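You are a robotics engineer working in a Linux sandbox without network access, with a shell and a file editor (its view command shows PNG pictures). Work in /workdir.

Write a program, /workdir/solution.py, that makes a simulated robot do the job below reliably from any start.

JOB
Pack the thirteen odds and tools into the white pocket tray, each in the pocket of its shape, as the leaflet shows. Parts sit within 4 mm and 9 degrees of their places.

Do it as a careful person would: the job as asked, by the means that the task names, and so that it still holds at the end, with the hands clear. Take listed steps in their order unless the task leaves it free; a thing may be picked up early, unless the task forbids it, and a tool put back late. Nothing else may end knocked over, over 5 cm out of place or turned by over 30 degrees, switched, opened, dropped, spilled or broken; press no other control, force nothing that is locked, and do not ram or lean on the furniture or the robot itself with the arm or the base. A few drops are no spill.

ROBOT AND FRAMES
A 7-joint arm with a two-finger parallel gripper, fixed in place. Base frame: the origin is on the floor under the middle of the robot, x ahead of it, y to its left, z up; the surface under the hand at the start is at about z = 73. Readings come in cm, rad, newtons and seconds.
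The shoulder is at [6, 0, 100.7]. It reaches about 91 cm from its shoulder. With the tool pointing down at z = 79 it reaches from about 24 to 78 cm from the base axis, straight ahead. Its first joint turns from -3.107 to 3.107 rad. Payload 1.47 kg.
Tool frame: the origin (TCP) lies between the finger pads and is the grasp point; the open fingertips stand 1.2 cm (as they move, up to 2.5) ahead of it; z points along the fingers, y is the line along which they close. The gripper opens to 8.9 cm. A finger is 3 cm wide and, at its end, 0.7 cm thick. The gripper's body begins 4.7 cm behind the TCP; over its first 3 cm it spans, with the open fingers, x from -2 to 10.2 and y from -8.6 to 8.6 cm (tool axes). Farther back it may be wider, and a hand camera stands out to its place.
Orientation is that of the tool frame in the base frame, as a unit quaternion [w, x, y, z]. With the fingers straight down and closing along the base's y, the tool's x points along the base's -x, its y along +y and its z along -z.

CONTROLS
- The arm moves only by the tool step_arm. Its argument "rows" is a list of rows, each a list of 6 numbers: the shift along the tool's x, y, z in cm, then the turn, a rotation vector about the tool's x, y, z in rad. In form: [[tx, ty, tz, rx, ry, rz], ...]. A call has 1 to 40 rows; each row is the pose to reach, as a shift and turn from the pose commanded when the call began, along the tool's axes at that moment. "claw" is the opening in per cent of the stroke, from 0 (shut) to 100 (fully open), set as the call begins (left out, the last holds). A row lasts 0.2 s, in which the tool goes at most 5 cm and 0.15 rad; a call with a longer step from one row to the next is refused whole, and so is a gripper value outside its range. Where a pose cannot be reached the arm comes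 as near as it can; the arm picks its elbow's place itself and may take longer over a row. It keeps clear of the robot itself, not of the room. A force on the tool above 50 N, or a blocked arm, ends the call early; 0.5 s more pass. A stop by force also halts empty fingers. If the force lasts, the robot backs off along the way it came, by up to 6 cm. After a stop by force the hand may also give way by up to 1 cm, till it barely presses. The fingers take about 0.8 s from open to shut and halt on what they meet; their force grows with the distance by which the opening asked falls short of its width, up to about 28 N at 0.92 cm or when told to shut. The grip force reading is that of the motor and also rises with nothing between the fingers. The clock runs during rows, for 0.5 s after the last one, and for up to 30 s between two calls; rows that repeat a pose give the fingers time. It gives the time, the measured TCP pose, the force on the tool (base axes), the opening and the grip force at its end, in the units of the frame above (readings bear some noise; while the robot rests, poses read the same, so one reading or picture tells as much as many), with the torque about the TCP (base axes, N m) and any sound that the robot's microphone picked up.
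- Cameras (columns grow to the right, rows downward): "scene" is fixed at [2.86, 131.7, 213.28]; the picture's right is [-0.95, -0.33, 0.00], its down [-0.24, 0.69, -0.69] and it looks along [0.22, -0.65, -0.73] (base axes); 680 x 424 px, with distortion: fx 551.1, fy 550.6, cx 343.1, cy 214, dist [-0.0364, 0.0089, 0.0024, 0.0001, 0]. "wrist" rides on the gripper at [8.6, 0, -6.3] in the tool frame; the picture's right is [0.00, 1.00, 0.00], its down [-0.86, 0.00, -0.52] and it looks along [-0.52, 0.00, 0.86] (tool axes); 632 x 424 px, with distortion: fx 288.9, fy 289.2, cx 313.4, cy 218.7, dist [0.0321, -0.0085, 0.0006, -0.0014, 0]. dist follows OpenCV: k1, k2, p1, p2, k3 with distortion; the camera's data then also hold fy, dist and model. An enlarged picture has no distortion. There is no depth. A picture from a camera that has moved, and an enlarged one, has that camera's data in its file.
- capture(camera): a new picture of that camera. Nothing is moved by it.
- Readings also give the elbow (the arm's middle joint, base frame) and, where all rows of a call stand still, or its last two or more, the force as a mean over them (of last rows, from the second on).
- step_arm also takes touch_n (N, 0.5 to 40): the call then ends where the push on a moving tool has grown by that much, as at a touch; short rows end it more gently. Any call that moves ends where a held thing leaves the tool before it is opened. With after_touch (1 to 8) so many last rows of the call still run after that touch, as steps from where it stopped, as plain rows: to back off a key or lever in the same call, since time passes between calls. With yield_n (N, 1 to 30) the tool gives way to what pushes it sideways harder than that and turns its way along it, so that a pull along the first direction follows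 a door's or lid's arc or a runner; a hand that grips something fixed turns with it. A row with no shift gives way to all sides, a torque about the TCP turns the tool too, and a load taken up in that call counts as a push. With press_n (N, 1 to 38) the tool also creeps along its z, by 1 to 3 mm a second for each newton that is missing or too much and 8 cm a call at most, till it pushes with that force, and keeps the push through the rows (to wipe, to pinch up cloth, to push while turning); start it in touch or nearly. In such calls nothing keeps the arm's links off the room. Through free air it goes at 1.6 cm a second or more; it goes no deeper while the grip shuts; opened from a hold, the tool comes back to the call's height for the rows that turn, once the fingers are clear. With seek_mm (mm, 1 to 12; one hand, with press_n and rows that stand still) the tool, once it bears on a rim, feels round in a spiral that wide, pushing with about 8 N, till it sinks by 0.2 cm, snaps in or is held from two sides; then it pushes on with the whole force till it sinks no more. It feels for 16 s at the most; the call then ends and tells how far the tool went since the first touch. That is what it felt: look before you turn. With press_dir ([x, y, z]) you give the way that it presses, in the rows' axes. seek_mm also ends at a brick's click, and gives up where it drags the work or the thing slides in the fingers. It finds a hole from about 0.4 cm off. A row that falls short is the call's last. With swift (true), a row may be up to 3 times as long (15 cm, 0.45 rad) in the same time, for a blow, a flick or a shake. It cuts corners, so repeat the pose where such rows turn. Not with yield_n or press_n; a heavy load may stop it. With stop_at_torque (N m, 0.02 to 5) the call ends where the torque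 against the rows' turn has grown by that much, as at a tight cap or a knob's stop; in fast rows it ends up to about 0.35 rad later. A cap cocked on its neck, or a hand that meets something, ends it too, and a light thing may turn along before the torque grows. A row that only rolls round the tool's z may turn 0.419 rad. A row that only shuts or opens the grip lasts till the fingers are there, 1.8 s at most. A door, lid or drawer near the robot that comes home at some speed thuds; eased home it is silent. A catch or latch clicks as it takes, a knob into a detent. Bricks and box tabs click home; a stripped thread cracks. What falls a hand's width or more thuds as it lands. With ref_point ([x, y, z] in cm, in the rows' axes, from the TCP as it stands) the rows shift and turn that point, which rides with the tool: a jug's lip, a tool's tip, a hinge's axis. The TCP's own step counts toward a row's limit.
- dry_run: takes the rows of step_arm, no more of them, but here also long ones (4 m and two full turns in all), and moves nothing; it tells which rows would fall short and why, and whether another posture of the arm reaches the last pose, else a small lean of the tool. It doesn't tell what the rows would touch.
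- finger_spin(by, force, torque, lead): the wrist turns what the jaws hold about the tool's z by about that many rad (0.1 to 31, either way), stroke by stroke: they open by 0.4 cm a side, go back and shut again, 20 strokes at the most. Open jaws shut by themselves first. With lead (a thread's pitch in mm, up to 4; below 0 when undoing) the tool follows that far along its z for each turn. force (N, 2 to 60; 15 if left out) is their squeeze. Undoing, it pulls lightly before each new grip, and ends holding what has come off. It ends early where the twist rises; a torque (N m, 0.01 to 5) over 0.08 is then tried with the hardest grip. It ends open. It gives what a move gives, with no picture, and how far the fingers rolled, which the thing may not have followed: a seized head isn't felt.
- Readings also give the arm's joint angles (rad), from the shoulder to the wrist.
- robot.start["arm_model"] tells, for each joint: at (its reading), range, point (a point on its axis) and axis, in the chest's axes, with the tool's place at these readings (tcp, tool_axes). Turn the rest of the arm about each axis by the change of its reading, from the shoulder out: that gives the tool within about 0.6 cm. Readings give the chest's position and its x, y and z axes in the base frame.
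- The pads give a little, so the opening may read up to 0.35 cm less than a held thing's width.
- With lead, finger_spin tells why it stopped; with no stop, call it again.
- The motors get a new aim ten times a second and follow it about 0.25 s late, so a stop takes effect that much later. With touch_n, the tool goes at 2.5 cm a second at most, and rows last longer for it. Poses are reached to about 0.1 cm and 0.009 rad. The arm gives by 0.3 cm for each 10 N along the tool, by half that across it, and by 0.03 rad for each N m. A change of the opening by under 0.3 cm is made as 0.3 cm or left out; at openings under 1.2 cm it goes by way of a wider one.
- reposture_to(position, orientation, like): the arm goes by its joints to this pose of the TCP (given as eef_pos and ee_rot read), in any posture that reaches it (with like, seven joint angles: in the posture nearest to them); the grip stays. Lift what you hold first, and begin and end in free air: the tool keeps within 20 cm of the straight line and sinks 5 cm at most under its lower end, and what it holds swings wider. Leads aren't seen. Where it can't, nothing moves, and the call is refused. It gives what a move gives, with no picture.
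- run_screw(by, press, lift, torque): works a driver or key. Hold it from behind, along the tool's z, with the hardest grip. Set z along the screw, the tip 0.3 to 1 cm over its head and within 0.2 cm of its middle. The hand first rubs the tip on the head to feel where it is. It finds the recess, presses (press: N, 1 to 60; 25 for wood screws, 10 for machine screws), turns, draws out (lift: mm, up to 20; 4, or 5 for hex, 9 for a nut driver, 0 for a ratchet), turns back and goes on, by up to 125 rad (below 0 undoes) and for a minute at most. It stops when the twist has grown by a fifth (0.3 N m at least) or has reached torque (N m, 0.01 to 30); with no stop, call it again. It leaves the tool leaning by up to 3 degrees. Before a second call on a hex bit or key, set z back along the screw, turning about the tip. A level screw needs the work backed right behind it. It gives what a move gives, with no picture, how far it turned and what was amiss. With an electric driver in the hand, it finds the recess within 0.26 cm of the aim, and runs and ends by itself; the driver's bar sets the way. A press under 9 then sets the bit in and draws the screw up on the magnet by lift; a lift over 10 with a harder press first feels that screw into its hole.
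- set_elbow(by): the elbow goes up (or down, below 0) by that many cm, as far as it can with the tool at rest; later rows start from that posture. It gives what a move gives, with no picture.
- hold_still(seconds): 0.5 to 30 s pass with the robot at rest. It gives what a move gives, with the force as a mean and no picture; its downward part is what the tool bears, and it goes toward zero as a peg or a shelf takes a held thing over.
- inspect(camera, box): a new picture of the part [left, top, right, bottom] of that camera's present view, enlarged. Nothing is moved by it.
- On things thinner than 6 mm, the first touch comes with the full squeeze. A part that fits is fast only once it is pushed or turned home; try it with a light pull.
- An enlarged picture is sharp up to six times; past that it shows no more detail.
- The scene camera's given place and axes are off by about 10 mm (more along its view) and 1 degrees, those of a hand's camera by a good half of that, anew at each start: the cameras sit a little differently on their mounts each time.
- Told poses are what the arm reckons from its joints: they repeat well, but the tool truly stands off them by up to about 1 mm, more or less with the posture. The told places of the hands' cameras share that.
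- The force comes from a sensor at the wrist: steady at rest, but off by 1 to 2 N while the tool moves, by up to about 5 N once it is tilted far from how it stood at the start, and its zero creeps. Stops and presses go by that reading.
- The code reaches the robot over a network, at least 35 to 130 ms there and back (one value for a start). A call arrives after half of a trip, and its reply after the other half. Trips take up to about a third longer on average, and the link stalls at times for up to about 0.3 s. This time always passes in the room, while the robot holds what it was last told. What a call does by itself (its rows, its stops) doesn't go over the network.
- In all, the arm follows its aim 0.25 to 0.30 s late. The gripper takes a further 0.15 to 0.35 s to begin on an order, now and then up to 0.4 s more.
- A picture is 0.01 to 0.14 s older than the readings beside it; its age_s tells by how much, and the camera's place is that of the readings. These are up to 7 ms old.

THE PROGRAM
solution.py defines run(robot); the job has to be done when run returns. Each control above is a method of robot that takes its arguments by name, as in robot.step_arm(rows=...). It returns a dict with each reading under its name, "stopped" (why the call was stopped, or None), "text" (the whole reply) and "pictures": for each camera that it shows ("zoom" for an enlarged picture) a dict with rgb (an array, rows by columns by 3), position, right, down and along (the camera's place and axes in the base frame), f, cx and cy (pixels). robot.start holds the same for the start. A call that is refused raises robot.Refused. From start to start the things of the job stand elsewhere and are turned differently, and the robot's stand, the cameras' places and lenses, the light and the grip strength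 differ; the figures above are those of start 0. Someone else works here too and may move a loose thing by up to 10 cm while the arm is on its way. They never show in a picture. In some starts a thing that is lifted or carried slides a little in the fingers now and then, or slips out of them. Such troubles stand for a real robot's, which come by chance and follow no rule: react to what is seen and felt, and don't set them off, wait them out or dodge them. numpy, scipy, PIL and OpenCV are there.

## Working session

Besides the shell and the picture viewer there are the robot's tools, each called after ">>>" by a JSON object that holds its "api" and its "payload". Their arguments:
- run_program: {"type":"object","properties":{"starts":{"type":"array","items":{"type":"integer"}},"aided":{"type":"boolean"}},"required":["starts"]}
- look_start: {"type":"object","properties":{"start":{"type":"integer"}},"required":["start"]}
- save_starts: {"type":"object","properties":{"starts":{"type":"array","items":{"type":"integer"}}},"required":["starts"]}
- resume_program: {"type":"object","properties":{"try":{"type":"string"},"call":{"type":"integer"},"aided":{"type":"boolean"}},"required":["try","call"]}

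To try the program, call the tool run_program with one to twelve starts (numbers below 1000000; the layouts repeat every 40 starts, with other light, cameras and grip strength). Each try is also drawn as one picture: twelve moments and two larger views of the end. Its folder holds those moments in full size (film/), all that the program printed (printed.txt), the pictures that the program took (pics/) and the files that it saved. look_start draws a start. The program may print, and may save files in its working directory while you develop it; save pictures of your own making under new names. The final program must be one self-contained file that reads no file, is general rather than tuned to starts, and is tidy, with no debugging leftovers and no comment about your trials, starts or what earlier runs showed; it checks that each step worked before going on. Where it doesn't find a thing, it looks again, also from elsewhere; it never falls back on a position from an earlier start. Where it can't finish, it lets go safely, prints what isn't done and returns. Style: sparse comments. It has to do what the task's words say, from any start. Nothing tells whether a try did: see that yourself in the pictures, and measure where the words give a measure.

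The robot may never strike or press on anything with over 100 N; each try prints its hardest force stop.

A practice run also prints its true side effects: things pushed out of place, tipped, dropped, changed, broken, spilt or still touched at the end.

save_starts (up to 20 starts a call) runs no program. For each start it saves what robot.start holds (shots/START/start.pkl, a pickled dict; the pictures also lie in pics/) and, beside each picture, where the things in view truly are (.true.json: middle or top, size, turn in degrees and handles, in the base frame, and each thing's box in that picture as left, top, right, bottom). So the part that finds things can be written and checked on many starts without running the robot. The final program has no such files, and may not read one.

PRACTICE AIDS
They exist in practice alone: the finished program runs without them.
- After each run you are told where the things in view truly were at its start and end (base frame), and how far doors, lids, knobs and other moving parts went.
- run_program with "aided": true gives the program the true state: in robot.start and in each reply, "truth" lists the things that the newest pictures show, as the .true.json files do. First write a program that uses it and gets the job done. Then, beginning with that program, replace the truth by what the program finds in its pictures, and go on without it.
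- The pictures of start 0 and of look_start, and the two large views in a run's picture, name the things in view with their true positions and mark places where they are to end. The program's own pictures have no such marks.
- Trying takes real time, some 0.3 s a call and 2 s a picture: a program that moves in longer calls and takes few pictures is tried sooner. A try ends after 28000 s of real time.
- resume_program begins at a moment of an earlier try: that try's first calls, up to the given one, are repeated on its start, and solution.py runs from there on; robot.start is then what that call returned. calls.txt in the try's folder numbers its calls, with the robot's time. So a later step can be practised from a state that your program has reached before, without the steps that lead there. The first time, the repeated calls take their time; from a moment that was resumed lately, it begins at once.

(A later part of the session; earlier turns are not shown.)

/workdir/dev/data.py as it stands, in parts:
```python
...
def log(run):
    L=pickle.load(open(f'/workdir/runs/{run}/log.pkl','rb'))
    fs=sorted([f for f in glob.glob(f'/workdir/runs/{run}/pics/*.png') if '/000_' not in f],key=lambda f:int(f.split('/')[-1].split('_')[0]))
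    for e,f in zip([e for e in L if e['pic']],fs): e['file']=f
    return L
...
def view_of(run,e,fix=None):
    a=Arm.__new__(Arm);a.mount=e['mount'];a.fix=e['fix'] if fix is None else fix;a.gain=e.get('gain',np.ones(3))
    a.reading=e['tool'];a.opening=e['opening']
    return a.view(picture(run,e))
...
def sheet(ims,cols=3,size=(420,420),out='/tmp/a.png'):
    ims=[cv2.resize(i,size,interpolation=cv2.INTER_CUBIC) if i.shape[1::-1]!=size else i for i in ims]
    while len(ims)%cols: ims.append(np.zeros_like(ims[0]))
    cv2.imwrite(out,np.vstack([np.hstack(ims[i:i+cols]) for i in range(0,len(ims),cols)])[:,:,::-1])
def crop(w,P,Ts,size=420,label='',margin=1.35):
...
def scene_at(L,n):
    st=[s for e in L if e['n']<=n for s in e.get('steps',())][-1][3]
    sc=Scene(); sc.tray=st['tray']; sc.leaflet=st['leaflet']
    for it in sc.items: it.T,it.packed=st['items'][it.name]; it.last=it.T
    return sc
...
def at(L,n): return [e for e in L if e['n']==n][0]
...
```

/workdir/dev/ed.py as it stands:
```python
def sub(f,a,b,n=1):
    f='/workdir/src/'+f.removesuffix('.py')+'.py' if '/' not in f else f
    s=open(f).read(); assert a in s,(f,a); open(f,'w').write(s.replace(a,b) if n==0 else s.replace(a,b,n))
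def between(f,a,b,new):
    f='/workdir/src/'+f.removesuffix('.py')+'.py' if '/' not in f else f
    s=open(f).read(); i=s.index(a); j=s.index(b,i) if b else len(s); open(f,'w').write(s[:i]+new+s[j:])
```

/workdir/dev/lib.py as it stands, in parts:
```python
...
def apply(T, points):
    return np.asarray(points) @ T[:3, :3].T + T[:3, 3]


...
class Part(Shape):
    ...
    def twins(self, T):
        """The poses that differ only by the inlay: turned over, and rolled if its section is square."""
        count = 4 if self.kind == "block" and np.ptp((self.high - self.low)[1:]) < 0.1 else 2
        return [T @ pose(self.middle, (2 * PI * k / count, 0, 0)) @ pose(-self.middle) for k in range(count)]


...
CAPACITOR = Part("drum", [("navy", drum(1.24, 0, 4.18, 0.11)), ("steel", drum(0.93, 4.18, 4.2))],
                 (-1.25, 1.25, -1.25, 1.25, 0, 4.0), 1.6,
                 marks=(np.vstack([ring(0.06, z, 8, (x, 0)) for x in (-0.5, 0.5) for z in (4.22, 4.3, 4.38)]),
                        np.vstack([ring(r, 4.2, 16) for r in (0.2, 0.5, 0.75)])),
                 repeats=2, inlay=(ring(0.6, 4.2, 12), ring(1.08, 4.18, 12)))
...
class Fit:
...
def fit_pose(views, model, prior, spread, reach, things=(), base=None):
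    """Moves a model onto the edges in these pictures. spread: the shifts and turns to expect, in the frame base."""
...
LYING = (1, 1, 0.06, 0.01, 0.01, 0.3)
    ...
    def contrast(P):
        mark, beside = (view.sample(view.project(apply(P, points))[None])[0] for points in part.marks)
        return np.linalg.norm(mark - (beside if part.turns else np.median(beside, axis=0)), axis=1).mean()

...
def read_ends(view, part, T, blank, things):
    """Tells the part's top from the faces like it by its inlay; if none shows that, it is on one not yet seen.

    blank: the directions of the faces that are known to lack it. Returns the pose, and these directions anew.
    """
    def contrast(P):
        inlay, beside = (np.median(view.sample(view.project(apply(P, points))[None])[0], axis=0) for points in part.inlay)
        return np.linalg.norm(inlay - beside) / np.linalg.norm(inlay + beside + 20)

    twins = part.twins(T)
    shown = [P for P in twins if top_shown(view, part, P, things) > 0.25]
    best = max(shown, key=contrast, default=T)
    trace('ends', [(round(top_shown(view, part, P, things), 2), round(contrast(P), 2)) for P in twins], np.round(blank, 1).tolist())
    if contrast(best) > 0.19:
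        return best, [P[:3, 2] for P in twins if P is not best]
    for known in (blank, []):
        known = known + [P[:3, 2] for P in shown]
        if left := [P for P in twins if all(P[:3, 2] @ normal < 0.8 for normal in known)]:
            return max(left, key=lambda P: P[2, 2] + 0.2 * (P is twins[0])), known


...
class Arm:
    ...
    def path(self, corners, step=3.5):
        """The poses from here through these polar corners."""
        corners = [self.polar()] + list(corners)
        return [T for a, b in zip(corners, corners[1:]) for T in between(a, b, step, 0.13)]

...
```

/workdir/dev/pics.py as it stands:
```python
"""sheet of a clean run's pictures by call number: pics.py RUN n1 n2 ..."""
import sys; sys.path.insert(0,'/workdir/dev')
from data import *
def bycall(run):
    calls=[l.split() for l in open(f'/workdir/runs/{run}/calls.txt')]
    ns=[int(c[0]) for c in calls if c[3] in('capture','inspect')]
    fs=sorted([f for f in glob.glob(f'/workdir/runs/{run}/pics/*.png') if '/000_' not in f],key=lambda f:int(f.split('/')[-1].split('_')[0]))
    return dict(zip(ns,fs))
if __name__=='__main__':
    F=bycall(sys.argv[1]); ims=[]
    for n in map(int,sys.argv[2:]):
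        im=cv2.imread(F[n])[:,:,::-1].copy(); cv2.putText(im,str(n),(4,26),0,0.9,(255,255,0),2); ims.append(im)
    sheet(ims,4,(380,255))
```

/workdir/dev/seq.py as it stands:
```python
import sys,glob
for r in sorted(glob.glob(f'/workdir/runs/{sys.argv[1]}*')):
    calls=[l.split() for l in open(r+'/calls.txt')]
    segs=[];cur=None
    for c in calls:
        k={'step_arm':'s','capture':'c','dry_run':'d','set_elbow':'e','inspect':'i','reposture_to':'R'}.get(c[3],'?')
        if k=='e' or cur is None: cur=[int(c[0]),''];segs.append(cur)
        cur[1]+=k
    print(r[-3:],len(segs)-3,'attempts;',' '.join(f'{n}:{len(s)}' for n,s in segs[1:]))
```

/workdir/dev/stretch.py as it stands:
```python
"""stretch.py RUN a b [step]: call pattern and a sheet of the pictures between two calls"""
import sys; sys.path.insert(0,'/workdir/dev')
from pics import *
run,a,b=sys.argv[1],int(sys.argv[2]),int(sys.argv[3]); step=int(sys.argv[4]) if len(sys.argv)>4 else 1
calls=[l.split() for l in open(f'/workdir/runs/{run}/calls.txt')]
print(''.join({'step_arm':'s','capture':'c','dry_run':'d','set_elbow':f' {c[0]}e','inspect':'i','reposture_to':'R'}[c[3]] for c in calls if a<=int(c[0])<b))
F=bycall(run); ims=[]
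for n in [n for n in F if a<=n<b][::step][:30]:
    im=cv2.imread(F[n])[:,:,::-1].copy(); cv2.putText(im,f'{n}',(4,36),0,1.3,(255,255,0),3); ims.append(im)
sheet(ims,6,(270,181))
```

>>> {"api": "run_program", "payload": {"starts": [358,301,302,303,304,305], "aided": true}}

```text
start 358: the program ran to its end; ended at 414 s after 322 calls; force stops 0; side effects: none; picture: runs/064_start358/film.png
truly, at the start (base frame, cm): white pocket tray middle [48.5, -7.4, 74.1], turned -89.0 degrees; green screwdriver middle [63.6, 31.1, 74.2], turned 7.0 degrees; short red brush middle [40.6, -29.9, 73.9], turned 163.0 degrees; blue marker middle [63.3, 22.0, 74.0], turned -21.0 degrees; porcelain fuse holder middle [26.5, -37.6, 74.2], turned 27.0 degrees; orange timer middle [59.5, -29.2, 74.5], turned 60.0 degrees; round black buzzer middle [42.9, -40.9, 74.0], turned 37.0 degrees; white phone charger middle [29.0, 27.6, 74.4], turned 38.0 degrees; yellow transformer middle [25.0, -24.1, 74.8], turned -111.0 degrees; dark red scent bottle middle [34.7, 18.4, 76.4], turned -34.0 degrees; teal block battery middle [41.0, 13.5, 75.4], turned -35.0 degrees; tall blue capacitor middle [45.9, 13.3, 75.1], turned 150.0 degrees; tall blue capacitor middle [33.4, -7.8, 75.1], turned 124.0 degrees; round silver motor middle [29.4, -0.8, 75.6], turned -17.0 degrees; stub aerial middle [36.5, 42.0, 76.5], turned -90.0 degrees
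truly, at the end (base frame, cm): white pocket tray middle [48.5, -7.4, 74.1], turned -89.0 degrees; green screwdriver middle [63.6, 31.1, 74.2], turned 7.0 degrees; short red brush middle [41.1, -28.3, 73.9], turned 157.0 degrees; blue marker middle [63.3, 22.0, 74.0], turned -21.0 degrees; porcelain fuse holder middle [40.6, -17.1, 75.2], turned 92.0 degrees; orange timer middle [59.5, -29.2, 74.5], turned 60.0 degrees; round black buzzer middle [49.6, -4.0, 75.2], turned 64.0 degrees; white phone charger middle [49.9, -11.3, 75.4], turned -89.0 degrees; yellow transformer middle [25.0, -24.1, 74.8], turned -111.0 degrees; dark red scent bottle middle [34.7, 18.4, 76.4], turned -34.0 degrees; teal block battery middle [41.0, 13.5, 75.4], turned -35.0 degrees; tall blue capacitor middle [56.0, -7.3, 75.7], turned 91.0 degrees; tall blue capacitor middle [56.0, -12.4, 75.7], turned 93.0 degrees; round silver motor middle [29.4, -0.8, 75.6], turned -17.0 degrees; leaflet middle [77.7, -7.7, 86.3], turned -96.0 degrees
Not done: screwdriver, brush, marker, timer, transformer, bottle, battery, motor
cpu 47 calls 322

start 301: the program ran to its end; ended at 328 s after 273 calls; force stops 0; side effects: none; picture: runs/064_start301/film.png
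truly, at the start (base frame, cm): white pocket tray middle [39.9, 38.4, 74.1], turned -41.0 degrees; green screwdriver middle [20.3, 68.9, 74.2], turned -143.0 degrees; short red brush middle [61.4, 16.2, 73.9], turned -24.0 degrees; blue marker middle [36.3, 64.9, 74.0], turned -50.0 degrees; porcelain fuse holder middle [30.3, 23.3, 74.2], turned -66.0 degrees; orange timer middle [65.2, 30.5, 74.5], turned -26.0 degrees; round black buzzer middle [53.2, 49.0, 74.0], turned -177.0 degrees; white phone charger middle [3.2, 52.7, 74.4], turned -126.0 degrees; yellow transformer middle [51.1, 16.2, 74.8], turned -71.0 degrees; dark red scent bottle middle [36.1, 74.8, 76.4], turned 49.0 degrees; teal block battery middle [12.9, 60.0, 75.4], turned 62.0 degrees; tall blue capacitor middle [21.5, 33.0, 75.1], turned -34.0 degrees; tall blue capacitor middle [59.1, 41.6, 75.1], turned 167.0 degrees; round silver motor middle [16.0, 39.9, 75.6], turned 110.0 degrees; radio front shell middle [7.4, 81.0, 75.2], turned -45.0 degrees; brass thumb nut middle [-11.0, 68.2, 73.7], turned -45.0 degrees
truly, at the end (base frame, cm): white pocket tray middle [39.9, 38.4, 74.1], turned -41.0 degrees; short red brush middle [61.4, 16.2, 73.9], turned -24.0 degrees; blue marker middle [36.3, 64.9, 74.0], turned -50.0 degrees; porcelain fuse holder middle [41.7, 26.0, 75.2], turned -41.0 degrees; orange timer middle [65.2, 30.5, 74.5], turned -26.0 degrees; round black buzzer middle [38.2, 41.6, 75.2], turned -169.0 degrees; white phone charger middle [43.8, 36.7, 75.4], turned -41.0 degrees; yellow transformer middle [51.1, 16.2, 74.8], turned -71.0 degrees; tall blue capacitor middle [44.7, 44.0, 75.7], turned -41.0 degrees; tall blue capacitor middle [48.7, 40.6, 75.7], turned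 138.0 degrees; round silver motor middle [16.0, 39.9, 75.6], turned 110.0 degrees; leaflet middle [62.5, 63.7, 86.3], turned -51.0 degrees
Not done: screwdriver, brush, marker, timer, transformer, bottle, battery, motor
cpu 44 calls 273

start 302: the program ran to its end; ended at 616 s after 469 calls; force stops 0; side effects: none; picture: runs/064_start302/film.png
truly, at the start (base frame, cm): white pocket tray middle [44.7, -10.5, 74.1], turned -90.0 degrees; green screwdriver middle [54.2, 25.3, 74.2], turned -178.0 degrees; short red brush middle [38.7, -47.0, 73.9], turned -3.0 degrees; blue marker middle [47.9, 12.7, 74.0], turned -157.0 degrees; porcelain fuse holder middle [45.2, -38.3, 74.2], turned 92.0 degrees; orange timer middle [32.5, -38.0, 74.5], turned -133.0 degrees; round black buzzer middle [58.0, -35.1, 74.0], turned -2.0 degrees; white phone charger middle [33.8, 15.6, 74.4], turned -67.0 degrees; yellow transformer middle [59.2, -46.2, 74.8], turned -36.0 degrees; dark red scent bottle middle [60.7, 3.1, 76.4], turned 145.0 degrees; teal block battery middle [47.0, 20.2, 75.4], turned 177.0 degrees; tall blue capacitor middle [61.3, -12.2, 75.1], turned -79.0 degrees; tall blue capacitor middle [27.5, -27.0, 75.1], turned 8.0 degrees; round silver motor middle [27.6, -8.7, 75.6], turned 34.0 degrees; leaflet middle [81.0, -8.7, 86.3], turned -88.0 degrees; peg tin middle [52.5, -64.0, 75.0], turned -90.0 degrees
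truly, at the end (base frame, cm): white pocket tray middle [44.7, -10.5, 74.1], turned -90.0 degrees; green screwdriver middle [54.2, 25.3, 74.2], turned -178.0 degrees; short red brush middle [38.7, -47.0, 73.9], turned -3.0 degrees; blue marker middle [47.9, 12.7, 74.0], turned -157.0 degrees; porcelain fuse holder middle [36.5, -20.0, 75.2], turned 89.0 degrees; orange timer middle [32.5, -38.0, 74.5], turned -133.0 degrees; round black buzzer middle [46.0, -7.1, 75.2], turned -3.0 degrees; white phone charger middle [46.0, -14.5, 75.4], turned -91.0 degrees; yellow transformer middle [59.2, -46.2, 74.8], turned -36.0 degrees; dark red scent bottle middle [60.7, 3.1, 76.4], turned 145.0 degrees; teal block battery middle [47.0, 20.2, 75.4], turned 177.0 degrees; tall blue capacitor middle [52.1, -10.5, 75.7], turned 90.0 degrees; tall blue capacitor middle [52.2, -15.7, 75.7], turned -92.0 degrees; round silver motor middle [27.6, -8.7, 75.6], turned 34.0 degrees; leaflet middle [81.0, -8.7, 86.3], turned -88.0 degrees
Not done: screwdriver, brush, marker, timer, transformer, bottle, battery, motor
cpu 61 calls 469

start 303: the program ran to its end; ended at 450 s after 353 calls; force stops 0; side effects: none; picture: runs/064_start303/film.png
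truly, at the start (base frame, cm): white pocket tray middle [52.8, 26.0, 74.1], turned -44.0 degrees; green screwdriver middle [30.3, 37.3, 74.2], turned 49.0 degrees; short red brush middle [79.5, 16.9, 73.9], turned 112.0 degrees; blue marker middle [42.2, 51.8, 74.0], turned 24.0 degrees; porcelain fuse holder middle [74.3, 4.8, 74.2], turned 35.0 degrees; orange timer middle [64.2, 1.6, 74.5], turned 84.0 degrees; round black buzzer middle [65.3, -11.8, 74.0], turned -166.0 degrees; white phone charger middle [16.9, 44.2, 74.4], turned 5.0 degrees; yellow transformer middle [70.1, 13.7, 74.8], turned 108.0 degrees; dark red scent bottle middle [62.9, 37.5, 76.4], turned 115.0 degrees; teal block battery middle [44.6, 8.8, 75.4], turned -144.0 degrees; tall blue capacitor middle [19.9, 35.1, 75.1], turned 5.0 degrees; tall blue capacitor middle [73.8, -3.8, 75.1], turned -109.0 degrees; round silver motor middle [31.5, 21.9, 75.6], turned -150.0 degrees; stub aerial middle [13.8, 52.0, 76.5], turned -45.0 degrees; radio front shell middle [21.6, 66.8, 75.2], turned -45.0 degrees
truly, at the end (base frame, cm): white pocket tray middle [52.8, 26.0, 74.1], turned -44.0 degrees; green screwdriver middle [30.3, 37.3, 74.2], turned 49.0 degrees; short red brush middle [79.5, 16.9, 73.9], turned 112.0 degrees; blue marker middle [42.2, 51.8, 74.0], turned 24.0 degrees; porcelain fuse holder middle [54.0, 13.5, 75.2], turned 135.0 degrees; orange timer middle [64.2, 1.6, 74.5], turned 84.0 degrees; round black buzzer middle [51.2, 29.4, 75.2], turned 127.0 degrees; white phone charger middle [56.6, 24.2, 75.4], turned -44.0 degrees; yellow transformer middle [70.1, 13.7, 74.8], turned 108.0 degrees; dark red scent bottle middle [62.9, 37.5, 76.4], turned 115.0 degrees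; teal block battery middle [44.6, 8.8, 75.4], turned -144.0 degrees; tall blue capacitor middle [58.0, 31.3, 75.7], turned 137.0 degrees; tall blue capacitor middle [61.8, 27.8, 75.7], turned -45.0 degrees; round silver motor middle [31.5, 21.9, 75.6], turned -150.0 degrees; leaflet middle [75.7, 49.3, 86.3], turned -54.0 degrees
Not done: screwdriver, brush, marker, timer, transformer, bottle, battery, motor
cpu 53 calls 353

start 304: the program ran to its end; ended at 458 s after 364 calls; force stops 0; side effects: none; picture: runs/064_start304/film.png
truly, at the start (base frame, cm): white pocket tray middle [54.6, 32.3, 74.1], turned 136.0 degrees; green screwdriver middle [28.8, 64.4, 74.2], turned -130.0 degrees; short red brush middle [73.6, 10.8, 73.9], turned 83.0 degrees; blue marker middle [15.9, 49.9, 74.0], turned 150.0 degrees; porcelain fuse holder middle [64.5, 5.9, 74.2], turned -32.0 degrees; orange timer middle [51.8, 5.5, 74.5], turned 117.0 degrees; round black buzzer middle [46.9, 12.4, 74.0], turned -57.0 degrees; white phone charger middle [35.1, 59.2, 74.4], turned 165.0 degrees; yellow transformer middle [33.2, 20.3, 74.8], turned 81.0 degrees; dark red scent bottle middle [29.7, 34.2, 76.4], turned 156.0 degrees; teal block battery middle [24.6, 29.0, 75.4], turned 152.0 degrees; tall blue capacitor middle [42.0, 51.4, 75.1], turned -87.0 degrees; tall blue capacitor middle [74.7, 24.4, 75.1], turned 29.0 degrees; round silver motor middle [28.4, 46.8, 75.6], turned 83.0 degrees; leaflet middle [70.8, 51.5, 86.3], turned -46.0 degrees
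truly, at the end (base frame, cm): white pocket tray middle [54.6, 32.3, 74.1], turned 136.0 degrees; short red brush middle [73.6, 10.8, 73.9], turned 83.0 degrees; blue marker middle [15.9, 49.9, 74.0], turned 150.0 degrees; porcelain fuse holder middle [53.6, 44.8, 75.2], turned -44.0 degrees; orange timer middle [51.8, 5.5, 74.5], turned 117.0 degrees; round black buzzer middle [56.3, 29.0, 75.2], turned -54.0 degrees; white phone charger middle [51.0, 34.2, 75.4], turned 136.0 degrees; yellow transformer middle [33.2, 20.3, 74.8], turned 81.0 degrees; dark red scent bottle middle [29.7, 34.2, 76.4], turned 156.0 degrees; teal block battery middle [24.6, 29.0, 75.4], turned 152.0 degrees; tall blue capacitor middle [45.8, 30.6, 75.7], turned -47.0 degrees; tall blue capacitor middle [49.5, 27.0, 75.7], turned 136.0 degrees; round silver motor middle [28.4, 46.8, 75.6], turned 83.0 degrees; leaflet middle [70.8, 51.5, 86.3], turned -46.0 degrees
Not done: screwdriver, brush, marker, timer, transformer, bottle, battery, motor
cpu 50 calls 364

start 305: the program ran to its end; ended at 616 s after 491 calls; force stops 0; side effects: none; picture: runs/064_start305/film.png
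truly, at the start (base frame, cm): white pocket tray middle [51.8, 22.5, 74.1], turned -40.0 degrees; green screwdriver middle [33.5, 43.9, 74.2], turned 47.0 degrees; short red brush middle [64.9, -12.4, 73.9], turned 113.0 degrees; blue marker middle [43.7, 51.6, 74.0], turned -50.0 degrees; porcelain fuse holder middle [64.4, 1.2, 74.2], turned 162.0 degrees; orange timer middle [75.0, 10.4, 74.5], turned 21.0 degrees; round black buzzer middle [83.1, 20.0, 74.0], turned -152.0 degrees; white phone charger middle [21.2, 33.6, 74.4], turned -82.0 degrees; yellow transformer middle [38.9, 10.0, 74.8], turned 16.0 degrees; dark red scent bottle middle [11.0, 36.5, 76.4], turned 132.0 degrees; teal block battery middle [30.8, 20.6, 75.4], turned -156.0 degrees; tall blue capacitor middle [55.3, 40.6, 75.1], turned -123.0 degrees; tall blue capacitor middle [73.9, -1.1, 75.1], turned 102.0 degrees; round silver motor middle [29.3, 32.0, 75.6], turned -36.0 degrees; stub aerial middle [10.3, 48.4, 76.5], turned -45.0 degrees; leaflet middle [72.0, 45.8, 86.3], turned -40.0 degrees
truly, at the end (base frame, cm): white pocket tray middle [51.8, 22.5, 74.1], turned -40.0 degrees; green screwdriver middle [34.2, 44.7, 74.2], turned 37.0 degrees; short red brush middle [64.9, -12.4, 73.9], turned 113.0 degrees; blue marker middle [43.7, 51.6, 74.0], turned -50.0 degrees; porcelain fuse holder middle [53.8, 10.1, 75.2], turned 140.0 degrees; orange timer middle [75.0, 10.4, 74.5], turned 21.0 degrees; round black buzzer middle [49.9, 25.7, 75.2], turned -156.0 degrees; white phone charger middle [55.7, 20.9, 75.4], turned -40.0 degrees; yellow transformer middle [38.9, 10.0, 74.8], turned 16.0 degrees; dark red scent bottle middle [11.0, 36.5, 76.4], turned 132.0 degrees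; teal block battery middle [30.8, 20.6, 75.4], turned -156.0 degrees; tall blue capacitor middle [60.6, 24.8, 75.7], turned -41.0 degrees; tall blue capacitor middle [56.6, 28.2, 75.7], turned 140.0 degrees; round silver motor middle [29.4, 31.7, 75.6], turned -36.0 degrees; leaflet middle [72.0, 45.8, 86.3], turned -40.0 degrees
Not done: screwdriver, brush, marker, timer, transformer, bottle, battery, motor
cpu 55 calls 491
```

```bash
cd /workdir && python dev/drops.py 064; for r in runs/064_*; do echo $r; grep -E "DROP|along|ends| move |no move|BROKE" $r/trace.txt | cut -c1-130 | awk '{ if ($2=="move") print "    ",$1,$2,$3,$4,$5; else print "    ",$0 }' | grep -A5 -B1 -E "along" | head -40; done
```

```text
064_start301
   ok   43 fuse holder at [  5.2 -14.2   1.2] tilt 0 calls 41 {'move': 2}
   ok   96 buzzer      at [ 4.5 18.1  1. ] tilt 0 calls 36 {'move': 2}
   ok   150 charger     at [-22.6  -8.6   1.4] tilt 0 calls 36 {'move': 2}
   ok   205 first capac at [-5.  -1.6  4.3] tilt 0 calls 45 {'move': 2}
   ok   266 second capa at [5.2 7.4 2.7] tilt 0 calls 7 {}
064_start302
   ok   41 fuse holder at [27.6 -2.5  1.2] tilt 90 calls 67 {'move': 4, 'lowered': 2}
   ok   120 buzzer      at [26.1 13.2  1. ] tilt 0 calls 39 {'move': 2}
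   ok   185 charger     at [-6.  -6.7  3.6] tilt 180 calls 100 {'move': 5, 'lowered': 3}
   ok   301 first capac at [-1.5 18.5  1.3] tilt 90 calls 88 {'move': 4, 'lowered': 3}
   ok   408 second capa at [21.1 -3.   1.3] tilt 90 calls 61 {'move': 3, 'lowered': 2}
064_start303
   ok   41 fuse holder at [30.3  0.1  1.2] tilt 0 calls 57 {'found': 2, 'move': 4, 'short': 1}
   ok   62 fuse holder at [32.2 -0.3  1.2] tilt 0 calls 36 {'move': 2, 'short': 1}
   ok   116 buzzer      at [27.8 -1.2  1. ] tilt 0 calls 36 {'move': 2}
   ok   170 charger     at [-18.6  -6.9   1.4] tilt 0 calls 36 {'move': 2}
   ok   225 first capac at [-33.  -10.    1.3] tilt 90 calls 62 {'move': 3, 'lowered': 2}
   ok   306 second capa at [3.5 8.  4.3] tilt 0 calls 47 {'move': 2}
064_start304
   ok   41 fuse holder at [-22.8   8.9   1.2] tilt 0 calls 36 {'move': 2}
   ok   91 buzzer      at [-5.7  4.9  3.2] tilt 0 calls 48 {'move': 2}
   ok   155 charger     at [27.3 -5.1  1.4] tilt 0 calls 36 {'move': 2}
   ok   207 first capac at [-22.   -5.    1.3] tilt 90 calls 63 {'move': 3, 'lowered': 2}
   ok   286 second capa at [7.5 9.8 3.5] tilt 90 calls 78 {'move': 4, 'lowered': 2}
064_start305
   ok   65 fuse holder at [14.3 -8.3  3.4] tilt 0 calls 48 {'move': 2}
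   ok   141 buzzer      at [18.1 11.1  1. ] tilt 0 calls 36 {'move': 2}
   ok   195 charger     at [-25.1  -3.2   1.8] tilt 90 calls 86 {'move': 4, 'lowered': 3}
   ok   300 first capac at [29.9 -0.5  1.3] tilt 90 calls 88 {'move': 4, 'lowered': 3}
   ok   404 second capa at [-6.4 18.4  1.3] tilt 90 calls 87 {'move': 5, 'lowered': 3}
064_start358
   ok   44 fuse holder at [ 23.8 -10.3   1.2] tilt 0 calls 40 {'move': 2}
   ok   98 buzzer      at [-3.4  1.2  2.2] tilt 0 calls 9 {}
   ok   125 charger     at [-28.3  -7.3   1.4] tilt 0 calls 36 {'move': 2}
   ok   177 first capac at [-20.7  -2.2   2.1] tilt 0 calls 37 {'move': 2}
   ok   230 second capa at [11.3 15.8  1.3] tilt 90 calls 92 {'move': 4, 'lowered': 3}
31 / 31
runs/064_start301
runs/064_start302
     51 ends [(-0.66, 0.0), (-0.05, 0.13), (0.66, 0.02), (0.05, 0.15)] []
     51 along fuse holder 1 True [-0.99  0.16 -0.  ]
     52 move fuse holder False
     56 ends [(-1.0, 0.01), (0.03, 0.03), (1.0, 0.01), (-0.03, 0.01)] [[1.0, -0.2, 0.0]]
     57 move fuse holder False
     78 move fuse holder True
     82 ends [(0.86, 0.42), (0.5, 0.01), (-0.86, 0.27), (-0.5, 0.27)] [[-0.0, 0.0, -1.0], [0.9, 0.5, -0.0]]
--
     234 ends [(-0.65, 0.13), (0.65, 0.03)] [[0.7, 0.7, 0.0]]
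     234 along charger 1 True [-0.69 -0.73  0.  ]
     235 move charger False 6.2
     256 move charger True 2.9
     260 ends [(0.87, 0.41), (-0.87, 0.12)] [[0.0, -0.0, -1.0], [0.0, -0.0, -1.0]]
     261 move charger True 2.8
     285 move first capacitor True
--
     311 ends [(0.63, 0.38), (-0.63, 0.01)] []
     311 along first capacitor 1 True [0.52 0.86 0.02]
     312 move first capacitor False
     336 ends [(-0.63, 0.01), (0.63, 0.03)] [[-0.6, -0.8, 0.0]]
     336 along first capacitor 1 True [ 0.59  0.81 -0.01]
     337 move first capacitor False
     358 move first capacitor True
     362 ends [(0.86, 0.44), (-0.86, 0.08)] [[-0.0, 0.0, -1.0], [-0.0, 0.0, -1.0]]
     363 move first capacitor True
     389 move second capacitor True
--
     418 ends [(0.63, 0.41), (-0.63, 0.02)] []
     418 along second capacitor 1 True [ 0.53 -0.85  0.01]
     419 move second capacitor False
     440 move second capacitor True
     444 ends [(0.87, 0.39), (-0.87, 0.03)] [[-0.0, 0.0, -1.0]]
     445 move second capacitor True
runs/064_start303
     235 ends [(-0.61, 0.05), (0.61, 0.04)] []
     235 along first capacitor 1 True [-0.95  0.31 -0.01]
     236 move first capacitor False
     257 move first capacitor True
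     261 ends [(0.88, 0.43), (-0.88, 0.09)] [[0.0, -0.0, -1.0]]
     262 move first capacitor True
     287 move second capacitor True
runs/064_start304
     217 ends [(-0.62, 0.01), (0.62, 0.19)] []
     217 along first capacitor -1 True [-0.2  -0.98  0.  ]
     218 move first capacitor False
     239 move first capacitor True
     243 ends [(0.87, 0.43), (-0.87, 0.03)] [[-0.0, 0.0, -1.0]]
     244 move first capacitor True
     270 move second capacitor True
--
     286 DROP second capacitor [45.7 30.4 79.4]
     299 along second capacitor 1 False [ 0.59 -0.8  -0.11]
     302 along second capacitor -1 False [ 0.59 -0.8  -0.11]
     303 move second capacitor False
     310 ends [(-0.51, 0.05), (0.51, 0.36)] []
     311 move second capacitor False
     336 move second capacitor True
     340 ends [(0.87, 0.45), (-0.87, 0.07)] [[0.0, -0.0, -1.0]]
runs/064_start305
     205 ends [(-0.62, 0.0), (0.62, 0.02)] []
     205 along charger 1 True [ 0.49 -0.87  0.  ]
     206 move charger False 2.2
     230 ends [(-0.61, 0.01), (0.61, 0.03)] [[-0.6, 0.8, 0.0]]
     230 along charger 1 True [ 0.61 -0.79  0.  ]
     231 move charger False 6.8
     252 move charger True 3.0
     256 ends [(0.88, 0.42), (-0.88, 0.12)] [[-0.0, -0.0, -1.0], [-0.0, -0.0, -1.0]]
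     257 move charger True 2.9
     281 move first capacitor True
--
     310 ends [(0.61, 0.03), (-0.61, 0.01)] []
     310 along first capacitor -1 True [ 0.94  0.34 -0.  ]
     311 move first capacitor False
     335 ends [(-0.62, 0.01), (0.62, 0.01)] [[0.0, -1.0, 0.0]]
     335 along first capacitor 1 True [-0.04  1.   -0.01]
     336 move first capacitor False
     357 move first capacitor True
     361 ends [(0.88, 0.36), (-0.88, 0.05)] [[-0.0, -0.0, -1.0], [0.0, -0.0, -1.0]]
     362 move first capacitor True
     388 move second capacitor True
--
     414 ends [(0.62, 0.42), (-0.62, 0.01)] []
     414 along second capacitor 1 True [-0.08  1.    0.01]
     415 move second capacitor False
     419 move second capacitor False
     441 ends [(-0.61, 0.01), (0.61, 0.05)] [[0.0, -1.0, 0.0]]
     441 along second capacitor 1 True [-0.04  1.   -0.01]
     442 move second capacitor False
     463 move second capacitor True
     467 ends [(0.88, 0.42), (-0.88, 0.09)] [[-0.0, -0.0, -1.0], [0.0, -0.0, -1.0]]
     468 move second capacitor True
runs/064_start358
     244 ends [(0.64, 0.03), (-0.64, 0.03)] []
     244 along second capacitor 1 True [-0.49  0.87 -0.01]
     245 move second capacitor False
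     269 ends [(0.64, 0.39), (-0.64, 0.01)] [[0.4, -0.9, -0.0]]
     269 along second capacitor 1 True [-0.35  0.94  0.01]
     270 move second capacitor False
     294 move second capacitor True
     298 ends [(0.85, 0.45), (-0.85, 0.04)] [[-0.0, -0.0, -1.0]]
     299 move second capacitor True
```

```bash
cd /workdir && python - <<'E'
import sys; sys.path.insert(0,'dev')
from data import *
ims=[]
for run,ns in (('064_start304',(216,217,299,302,310)),('064_start302',(311,336,234)),('064_start305',(310,414,441,205))):
    L=log(run)
    for n in ns:
        e=at(L,n)
        while not e.get('file'): n-=1; e=at(L,n)
        im=cv2.imread(e['file'])[:,:,::-1].copy(); cv2.putText(im,f'{run[-3:]} {n}',(4,30),0,1,(255,255,0),2); ims.append(im)
sheet(ims,4,(380,255))
E
```

```text
(no output)
```

View /tmp/a.png

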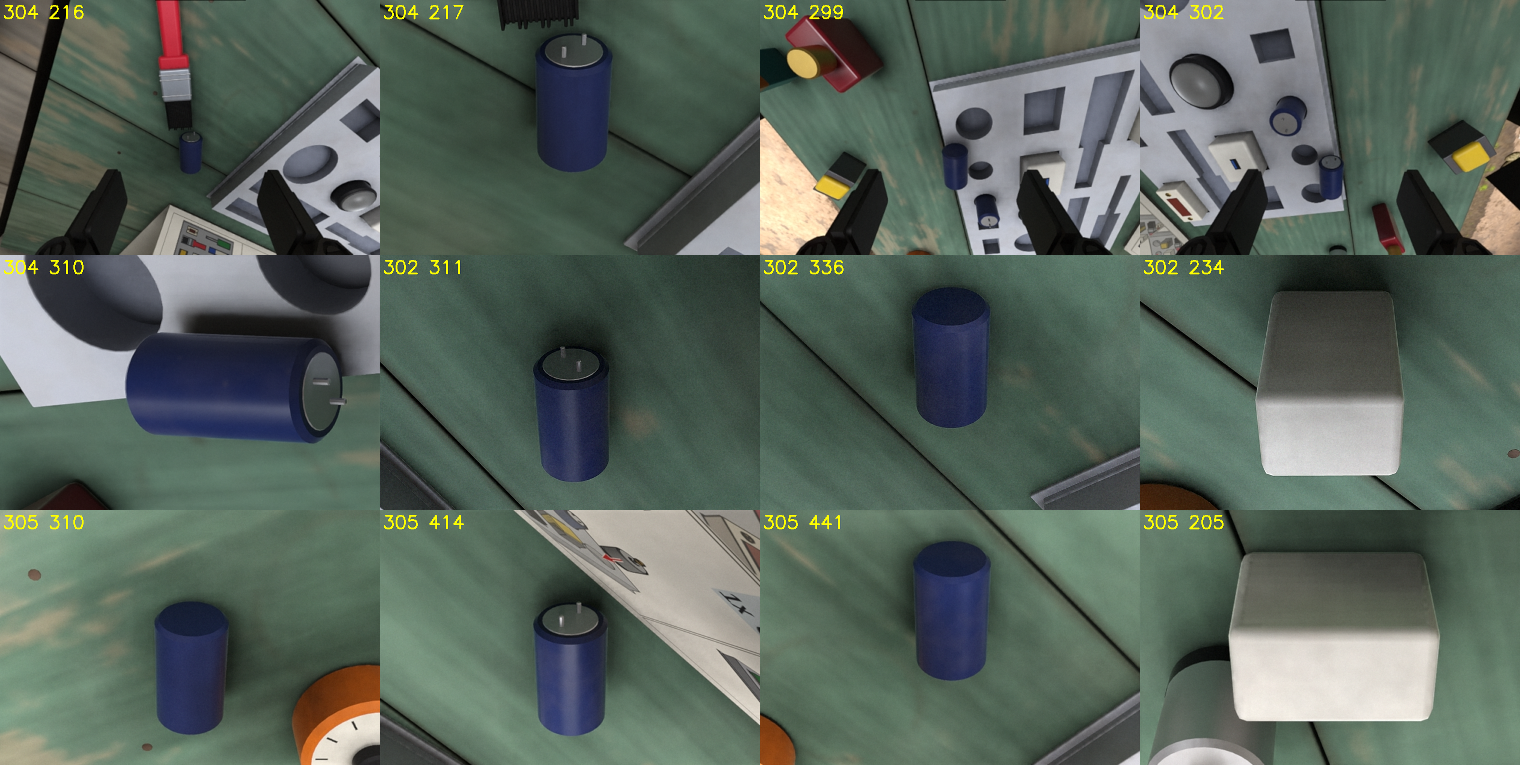

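```bash
cd /workdir && cat runs/0[3-6]*/trace.txt | python -c "
import sys,re,numpy as np
v=[]
for l in sys.stdin:
    if ' ends [' in l:
        for a,b in re.findall(r'\((-?[\d.]+), (-?[\d.]+)\)',l):
            if float(a)>0.25: v.append((float(a),float(b)))
v=np.array(v); print(len(v)); print(np.histogram(v[:,1],np.arange(0,0.62,0.03)))
print(sorted([tuple(x) for x in v.tolist() if 0.07<x[1]<0.32],key=lambda x:x[1]))
"
python - <<'E'
import sys; sys.path.insert(0,'/workdir/dev')
from data import *
run='064_start304';L=log(run);e=at(L,217)
v=view_of(run,e); sc=scene_at(L,216)
it=[i for i in sc.items if i.name=='first capacitor'][0]
t=[t for t in at(L,216)['out']['truth'] if 'capacitor' in t['name']]
print([(x['centre'],x['tilt']) for x in t], apply(it.T,CAPACITOR.middle), it.T[:3,2])
ims=[]
for P in CAPACITOR.twins(it.T):
    f=fit_pose([v],CAPACITOR,P,LYING,0.15,[]); print(f.support,apply(f.T,CAPACITOR.middle))
    ims.append(crop(v,CAPACITOR,[f.T]))
sheet(ims,2)
E
```

```text
295
(array([102,  14,   3,   6,   1,   0,   1,   1,   6,   1,   0,   2,   7,
        24,  43,  34,  27,  19,   4,   0]), array([0.  , 0.03, 0.06, 0.09, 0.12, 0.15, 0.18, 0.21, 0.24, 0.27, 0.3 ,
       0.33, 0.36, 0.39, 0.42, 0.45, 0.48, 0.51, 0.54, 0.57, 0.6 ]))
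[(0.35, 0.08), (0.91, 0.09), (0.26, 0.09), (0.49, 0.09), (0.45, 0.1), (0.5, 0.1), (0.77, 0.11), (0.87, 0.12), (0.62, 0.19), (0.5, 0.21), (0.92, 0.24), (0.43, 0.24), (0.48, 0.26), (0.78, 0.26), (0.89, 0.26), (0.47, 0.26), (0.79, 0.27)]
[([42.0, 51.4, 75.1], 0), ([73.9, 20.6, 74.3], 90)] [73.896 20.618 74.154] [ 0.189  0.982 -0.002]
0.6750661947211242 [73.898 20.702 74.112]
0.6674675145912282 [73.879 20.587 74.166]
```

View /tmp/a.png

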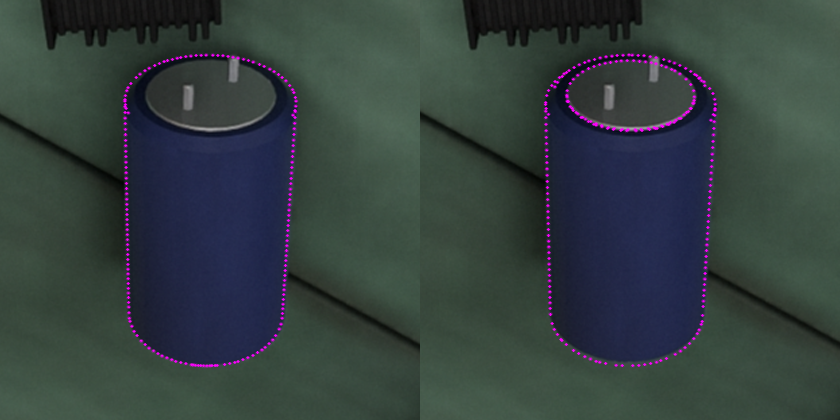

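```bash
cd /workdir && python - <<'E'
import sys; sys.path.insert(0,'dev')
from ed import *
sub('c_zfind','contrast(best) > 0.19','contrast(best) > 0.16')
E
python dev/seq.py 062; python dev/stretch.py 062_start352 36 125; cp /tmp/a.png /tmp/b.png; python dev/stretch.py 062_start352 165 225
```

```text
352 20 attempts; 2:2 4:24 28:27 55:12 67:27 94:15 109:14 123:33 156:30 186:17 203:28 231:27 258:30 288:25 313:31 344:25 369:35 404:31 435:30 465:33 498:27 525:7
353 14 attempts; 2:2 4:24 28:27 55:27 82:25 107:27 134:40 174:27 201:29 230:26 256:36 292:32 324:35 359:32 391:26 417:7
354 14 attempts; 2:2 4:24 28:25 53:25 78:26 104:25 129:32 161:28 189:31 220:27 247:37 284:31 315:33 348:33 381:26 407:7
355 16 attempts; 2:2 4:24 28:27 55:27 82:27 109:27 136:32 168:16 184:24 208:30 238:30 268:27 295:30 325:31 356:30 386:33 419:27 446:7
356 14 attempts; 2:2 4:24 28:28 56:27 83:28 111:27 138:33 171:25 196:30 226:25 251:34 285:29 314:30 344:30 374:25 399:7
357 18 attempts; 2:2 4:24 28:27 55:27 82:30 112:25 137:27 164:19 183:35 218:14 232:32 264:31 295:18 313:28 341:34 375:32 407:31 438:33 471:27 498:7
358 24 attempts; 2:2 4:24 28:31 59:26 85:31 116:27 143:32 175:27 202:32 234:31 265:35 300:30 330:20 350:24 374:26 400:25 425:26 451:25 476:26 502:27 529:26 555:24 579:30 609:31 640:27 667:7
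359 14 attempts; 2:2 4:24 28:27 55:27 82:28 110:26 136:32 168:25 193:29 222:27 249:37 286:35 321:32 353:30 383:25 408:7
360 14 attempts; 2:2 4:24 28:28 56:37 93:26 119:28 147:33 180:27 207:29 236:25 261:49 310:31 341:30 371:31 402:28 430:7
361 15 attempts; 2:2 4:24 28:15 43:28 71:25 96:26 122:25 147:40 187:30 217:29 246:25 271:42 313:29 342:31 373:30 403:26 429:7
sscdssdscscsssscdsc 55eddscscsssss 67eddscscssscdssdscscsssscdsc 94edscdscdscdssss 109edscdscdscdsss 123ed
dscscssscdssdscscssss 186eddscdscscssscsss 203edscddscscssscsdscscss
```

View /tmp/b.png

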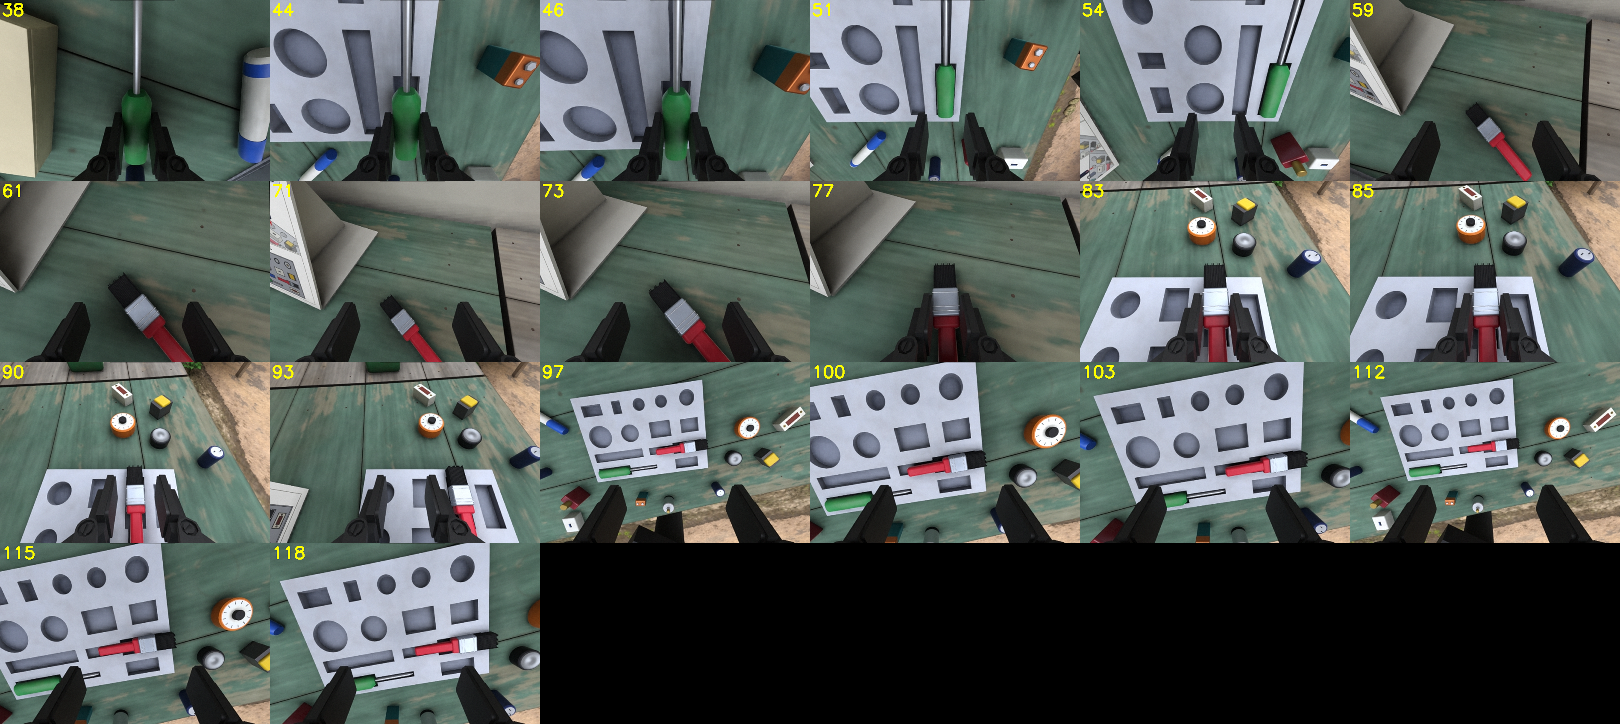

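```bash
cd /workdir && python dev/stretch.py 062_start352 123 231; sed -n 55,123p runs/062_start352/calls.txt | awk '{printf "%s:%s:%s ", $1,$2,substr($4,1,4)}'
```

```text
 123edscddscdscdscssscsdscscssssscdsc 156eddscscdddscscssscdssdscscssss 186eddscdscscssscsss 203edscddscscssscsdscscsssscdsc
55:107.5:set_ 56:107.7:dry_ 57:107.8:dry_ 58:114.1:step 59:114.2:capt 60:116.1:step 61:116.3:capt 62:117.2:step 63:118.9:step 64:120.9:step 65:122.8:step 66:125.1:step 67:126.7:set_ 68:126.8:dry_ 69:127.0:dry_ 70:129.2:step 71:129.4:capt 72:131.8:step 73:132.2:capt 74:133.1:step 75:134.8:step 76:137.2:step 77:137.4:capt 78:137.6:dry_ 79:139.7:step 80:140.9:step 81:141.1:dry_ 82:147.2:step 83:147.3:capt 84:148.8:step 85:148.9:capt 86:150.1:step 87:153.0:step 88:154.4:step 89:156.5:step 90:156.6:capt 91:156.8:dry_ 92:158.8:step 93:159.0:capt 94:161.2:set_ 95:161.3:dry_ 96:167.0:step 97:167.1:capt 98:174.5:dry_ 99:177.2:step 100:177.3:capt 101:177.4:dry_ 102:179.5:step 103:179.6:capt 104:180.7:dry_ 105:184.4:step 106:186.9:step 107:191.0:step 108:193.2:step 109:194.2:set_ 110:194.4:dry_ 111:198.2:step 112:198.3:capt 113:205.4:dry_ 114:208.1:step 115:208.2:capt 116:208.4:dry_ 117:210.4:step 118:210.6:capt 119:211.5:dry_ 120:215.2:step 121:218.2:step 122:220.5:step 123:221.5:set_ 
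```

View /tmp/a.png

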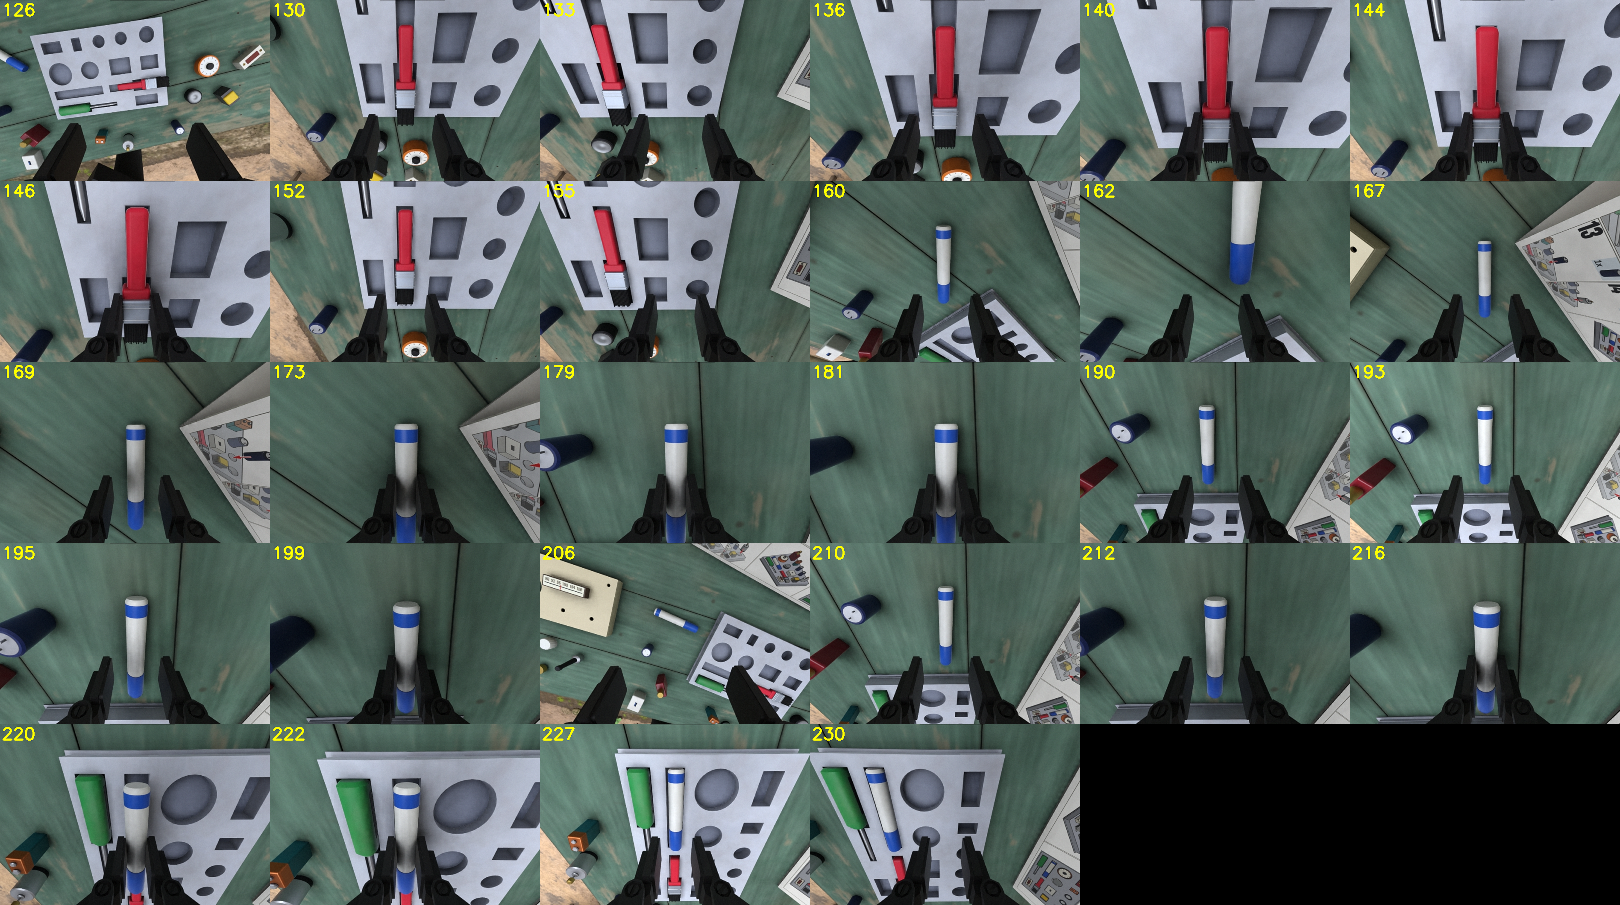

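```bash
cd /workdir && python dev/stretch.py 062_start357 164 313; cp /tmp/a.png /tmp/b.png; python dev/stretch.py 062_start355 168 238; cp /tmp/a.png /tmp/c.png;  python dev/stretch.py 062_start361 28 71; python -c "
import cv2,numpy as np
cv2.imwrite('/tmp/a.png',np.vstack([cv2.imread('/tmp/c.png'),cv2.imread('/tmp/a.png')]))"
```

```text
 164eddscidscscssscdsss 183edscddscidscscssscdssdscscsssscdsci 218eddscscssscsss 232edscddscidscscssscsdscscsssscdsc 264eddscidscscssscdssdscscsssscdsc 295eddscscssscdssdsss
 168eddscscssscsdsss 184edscddscscssscsdscscssss 208eddsciddscscssscsdscscsssscdsc
 28eddscscssscdsss 43edscddscscssscsdscscsssscdsc
```

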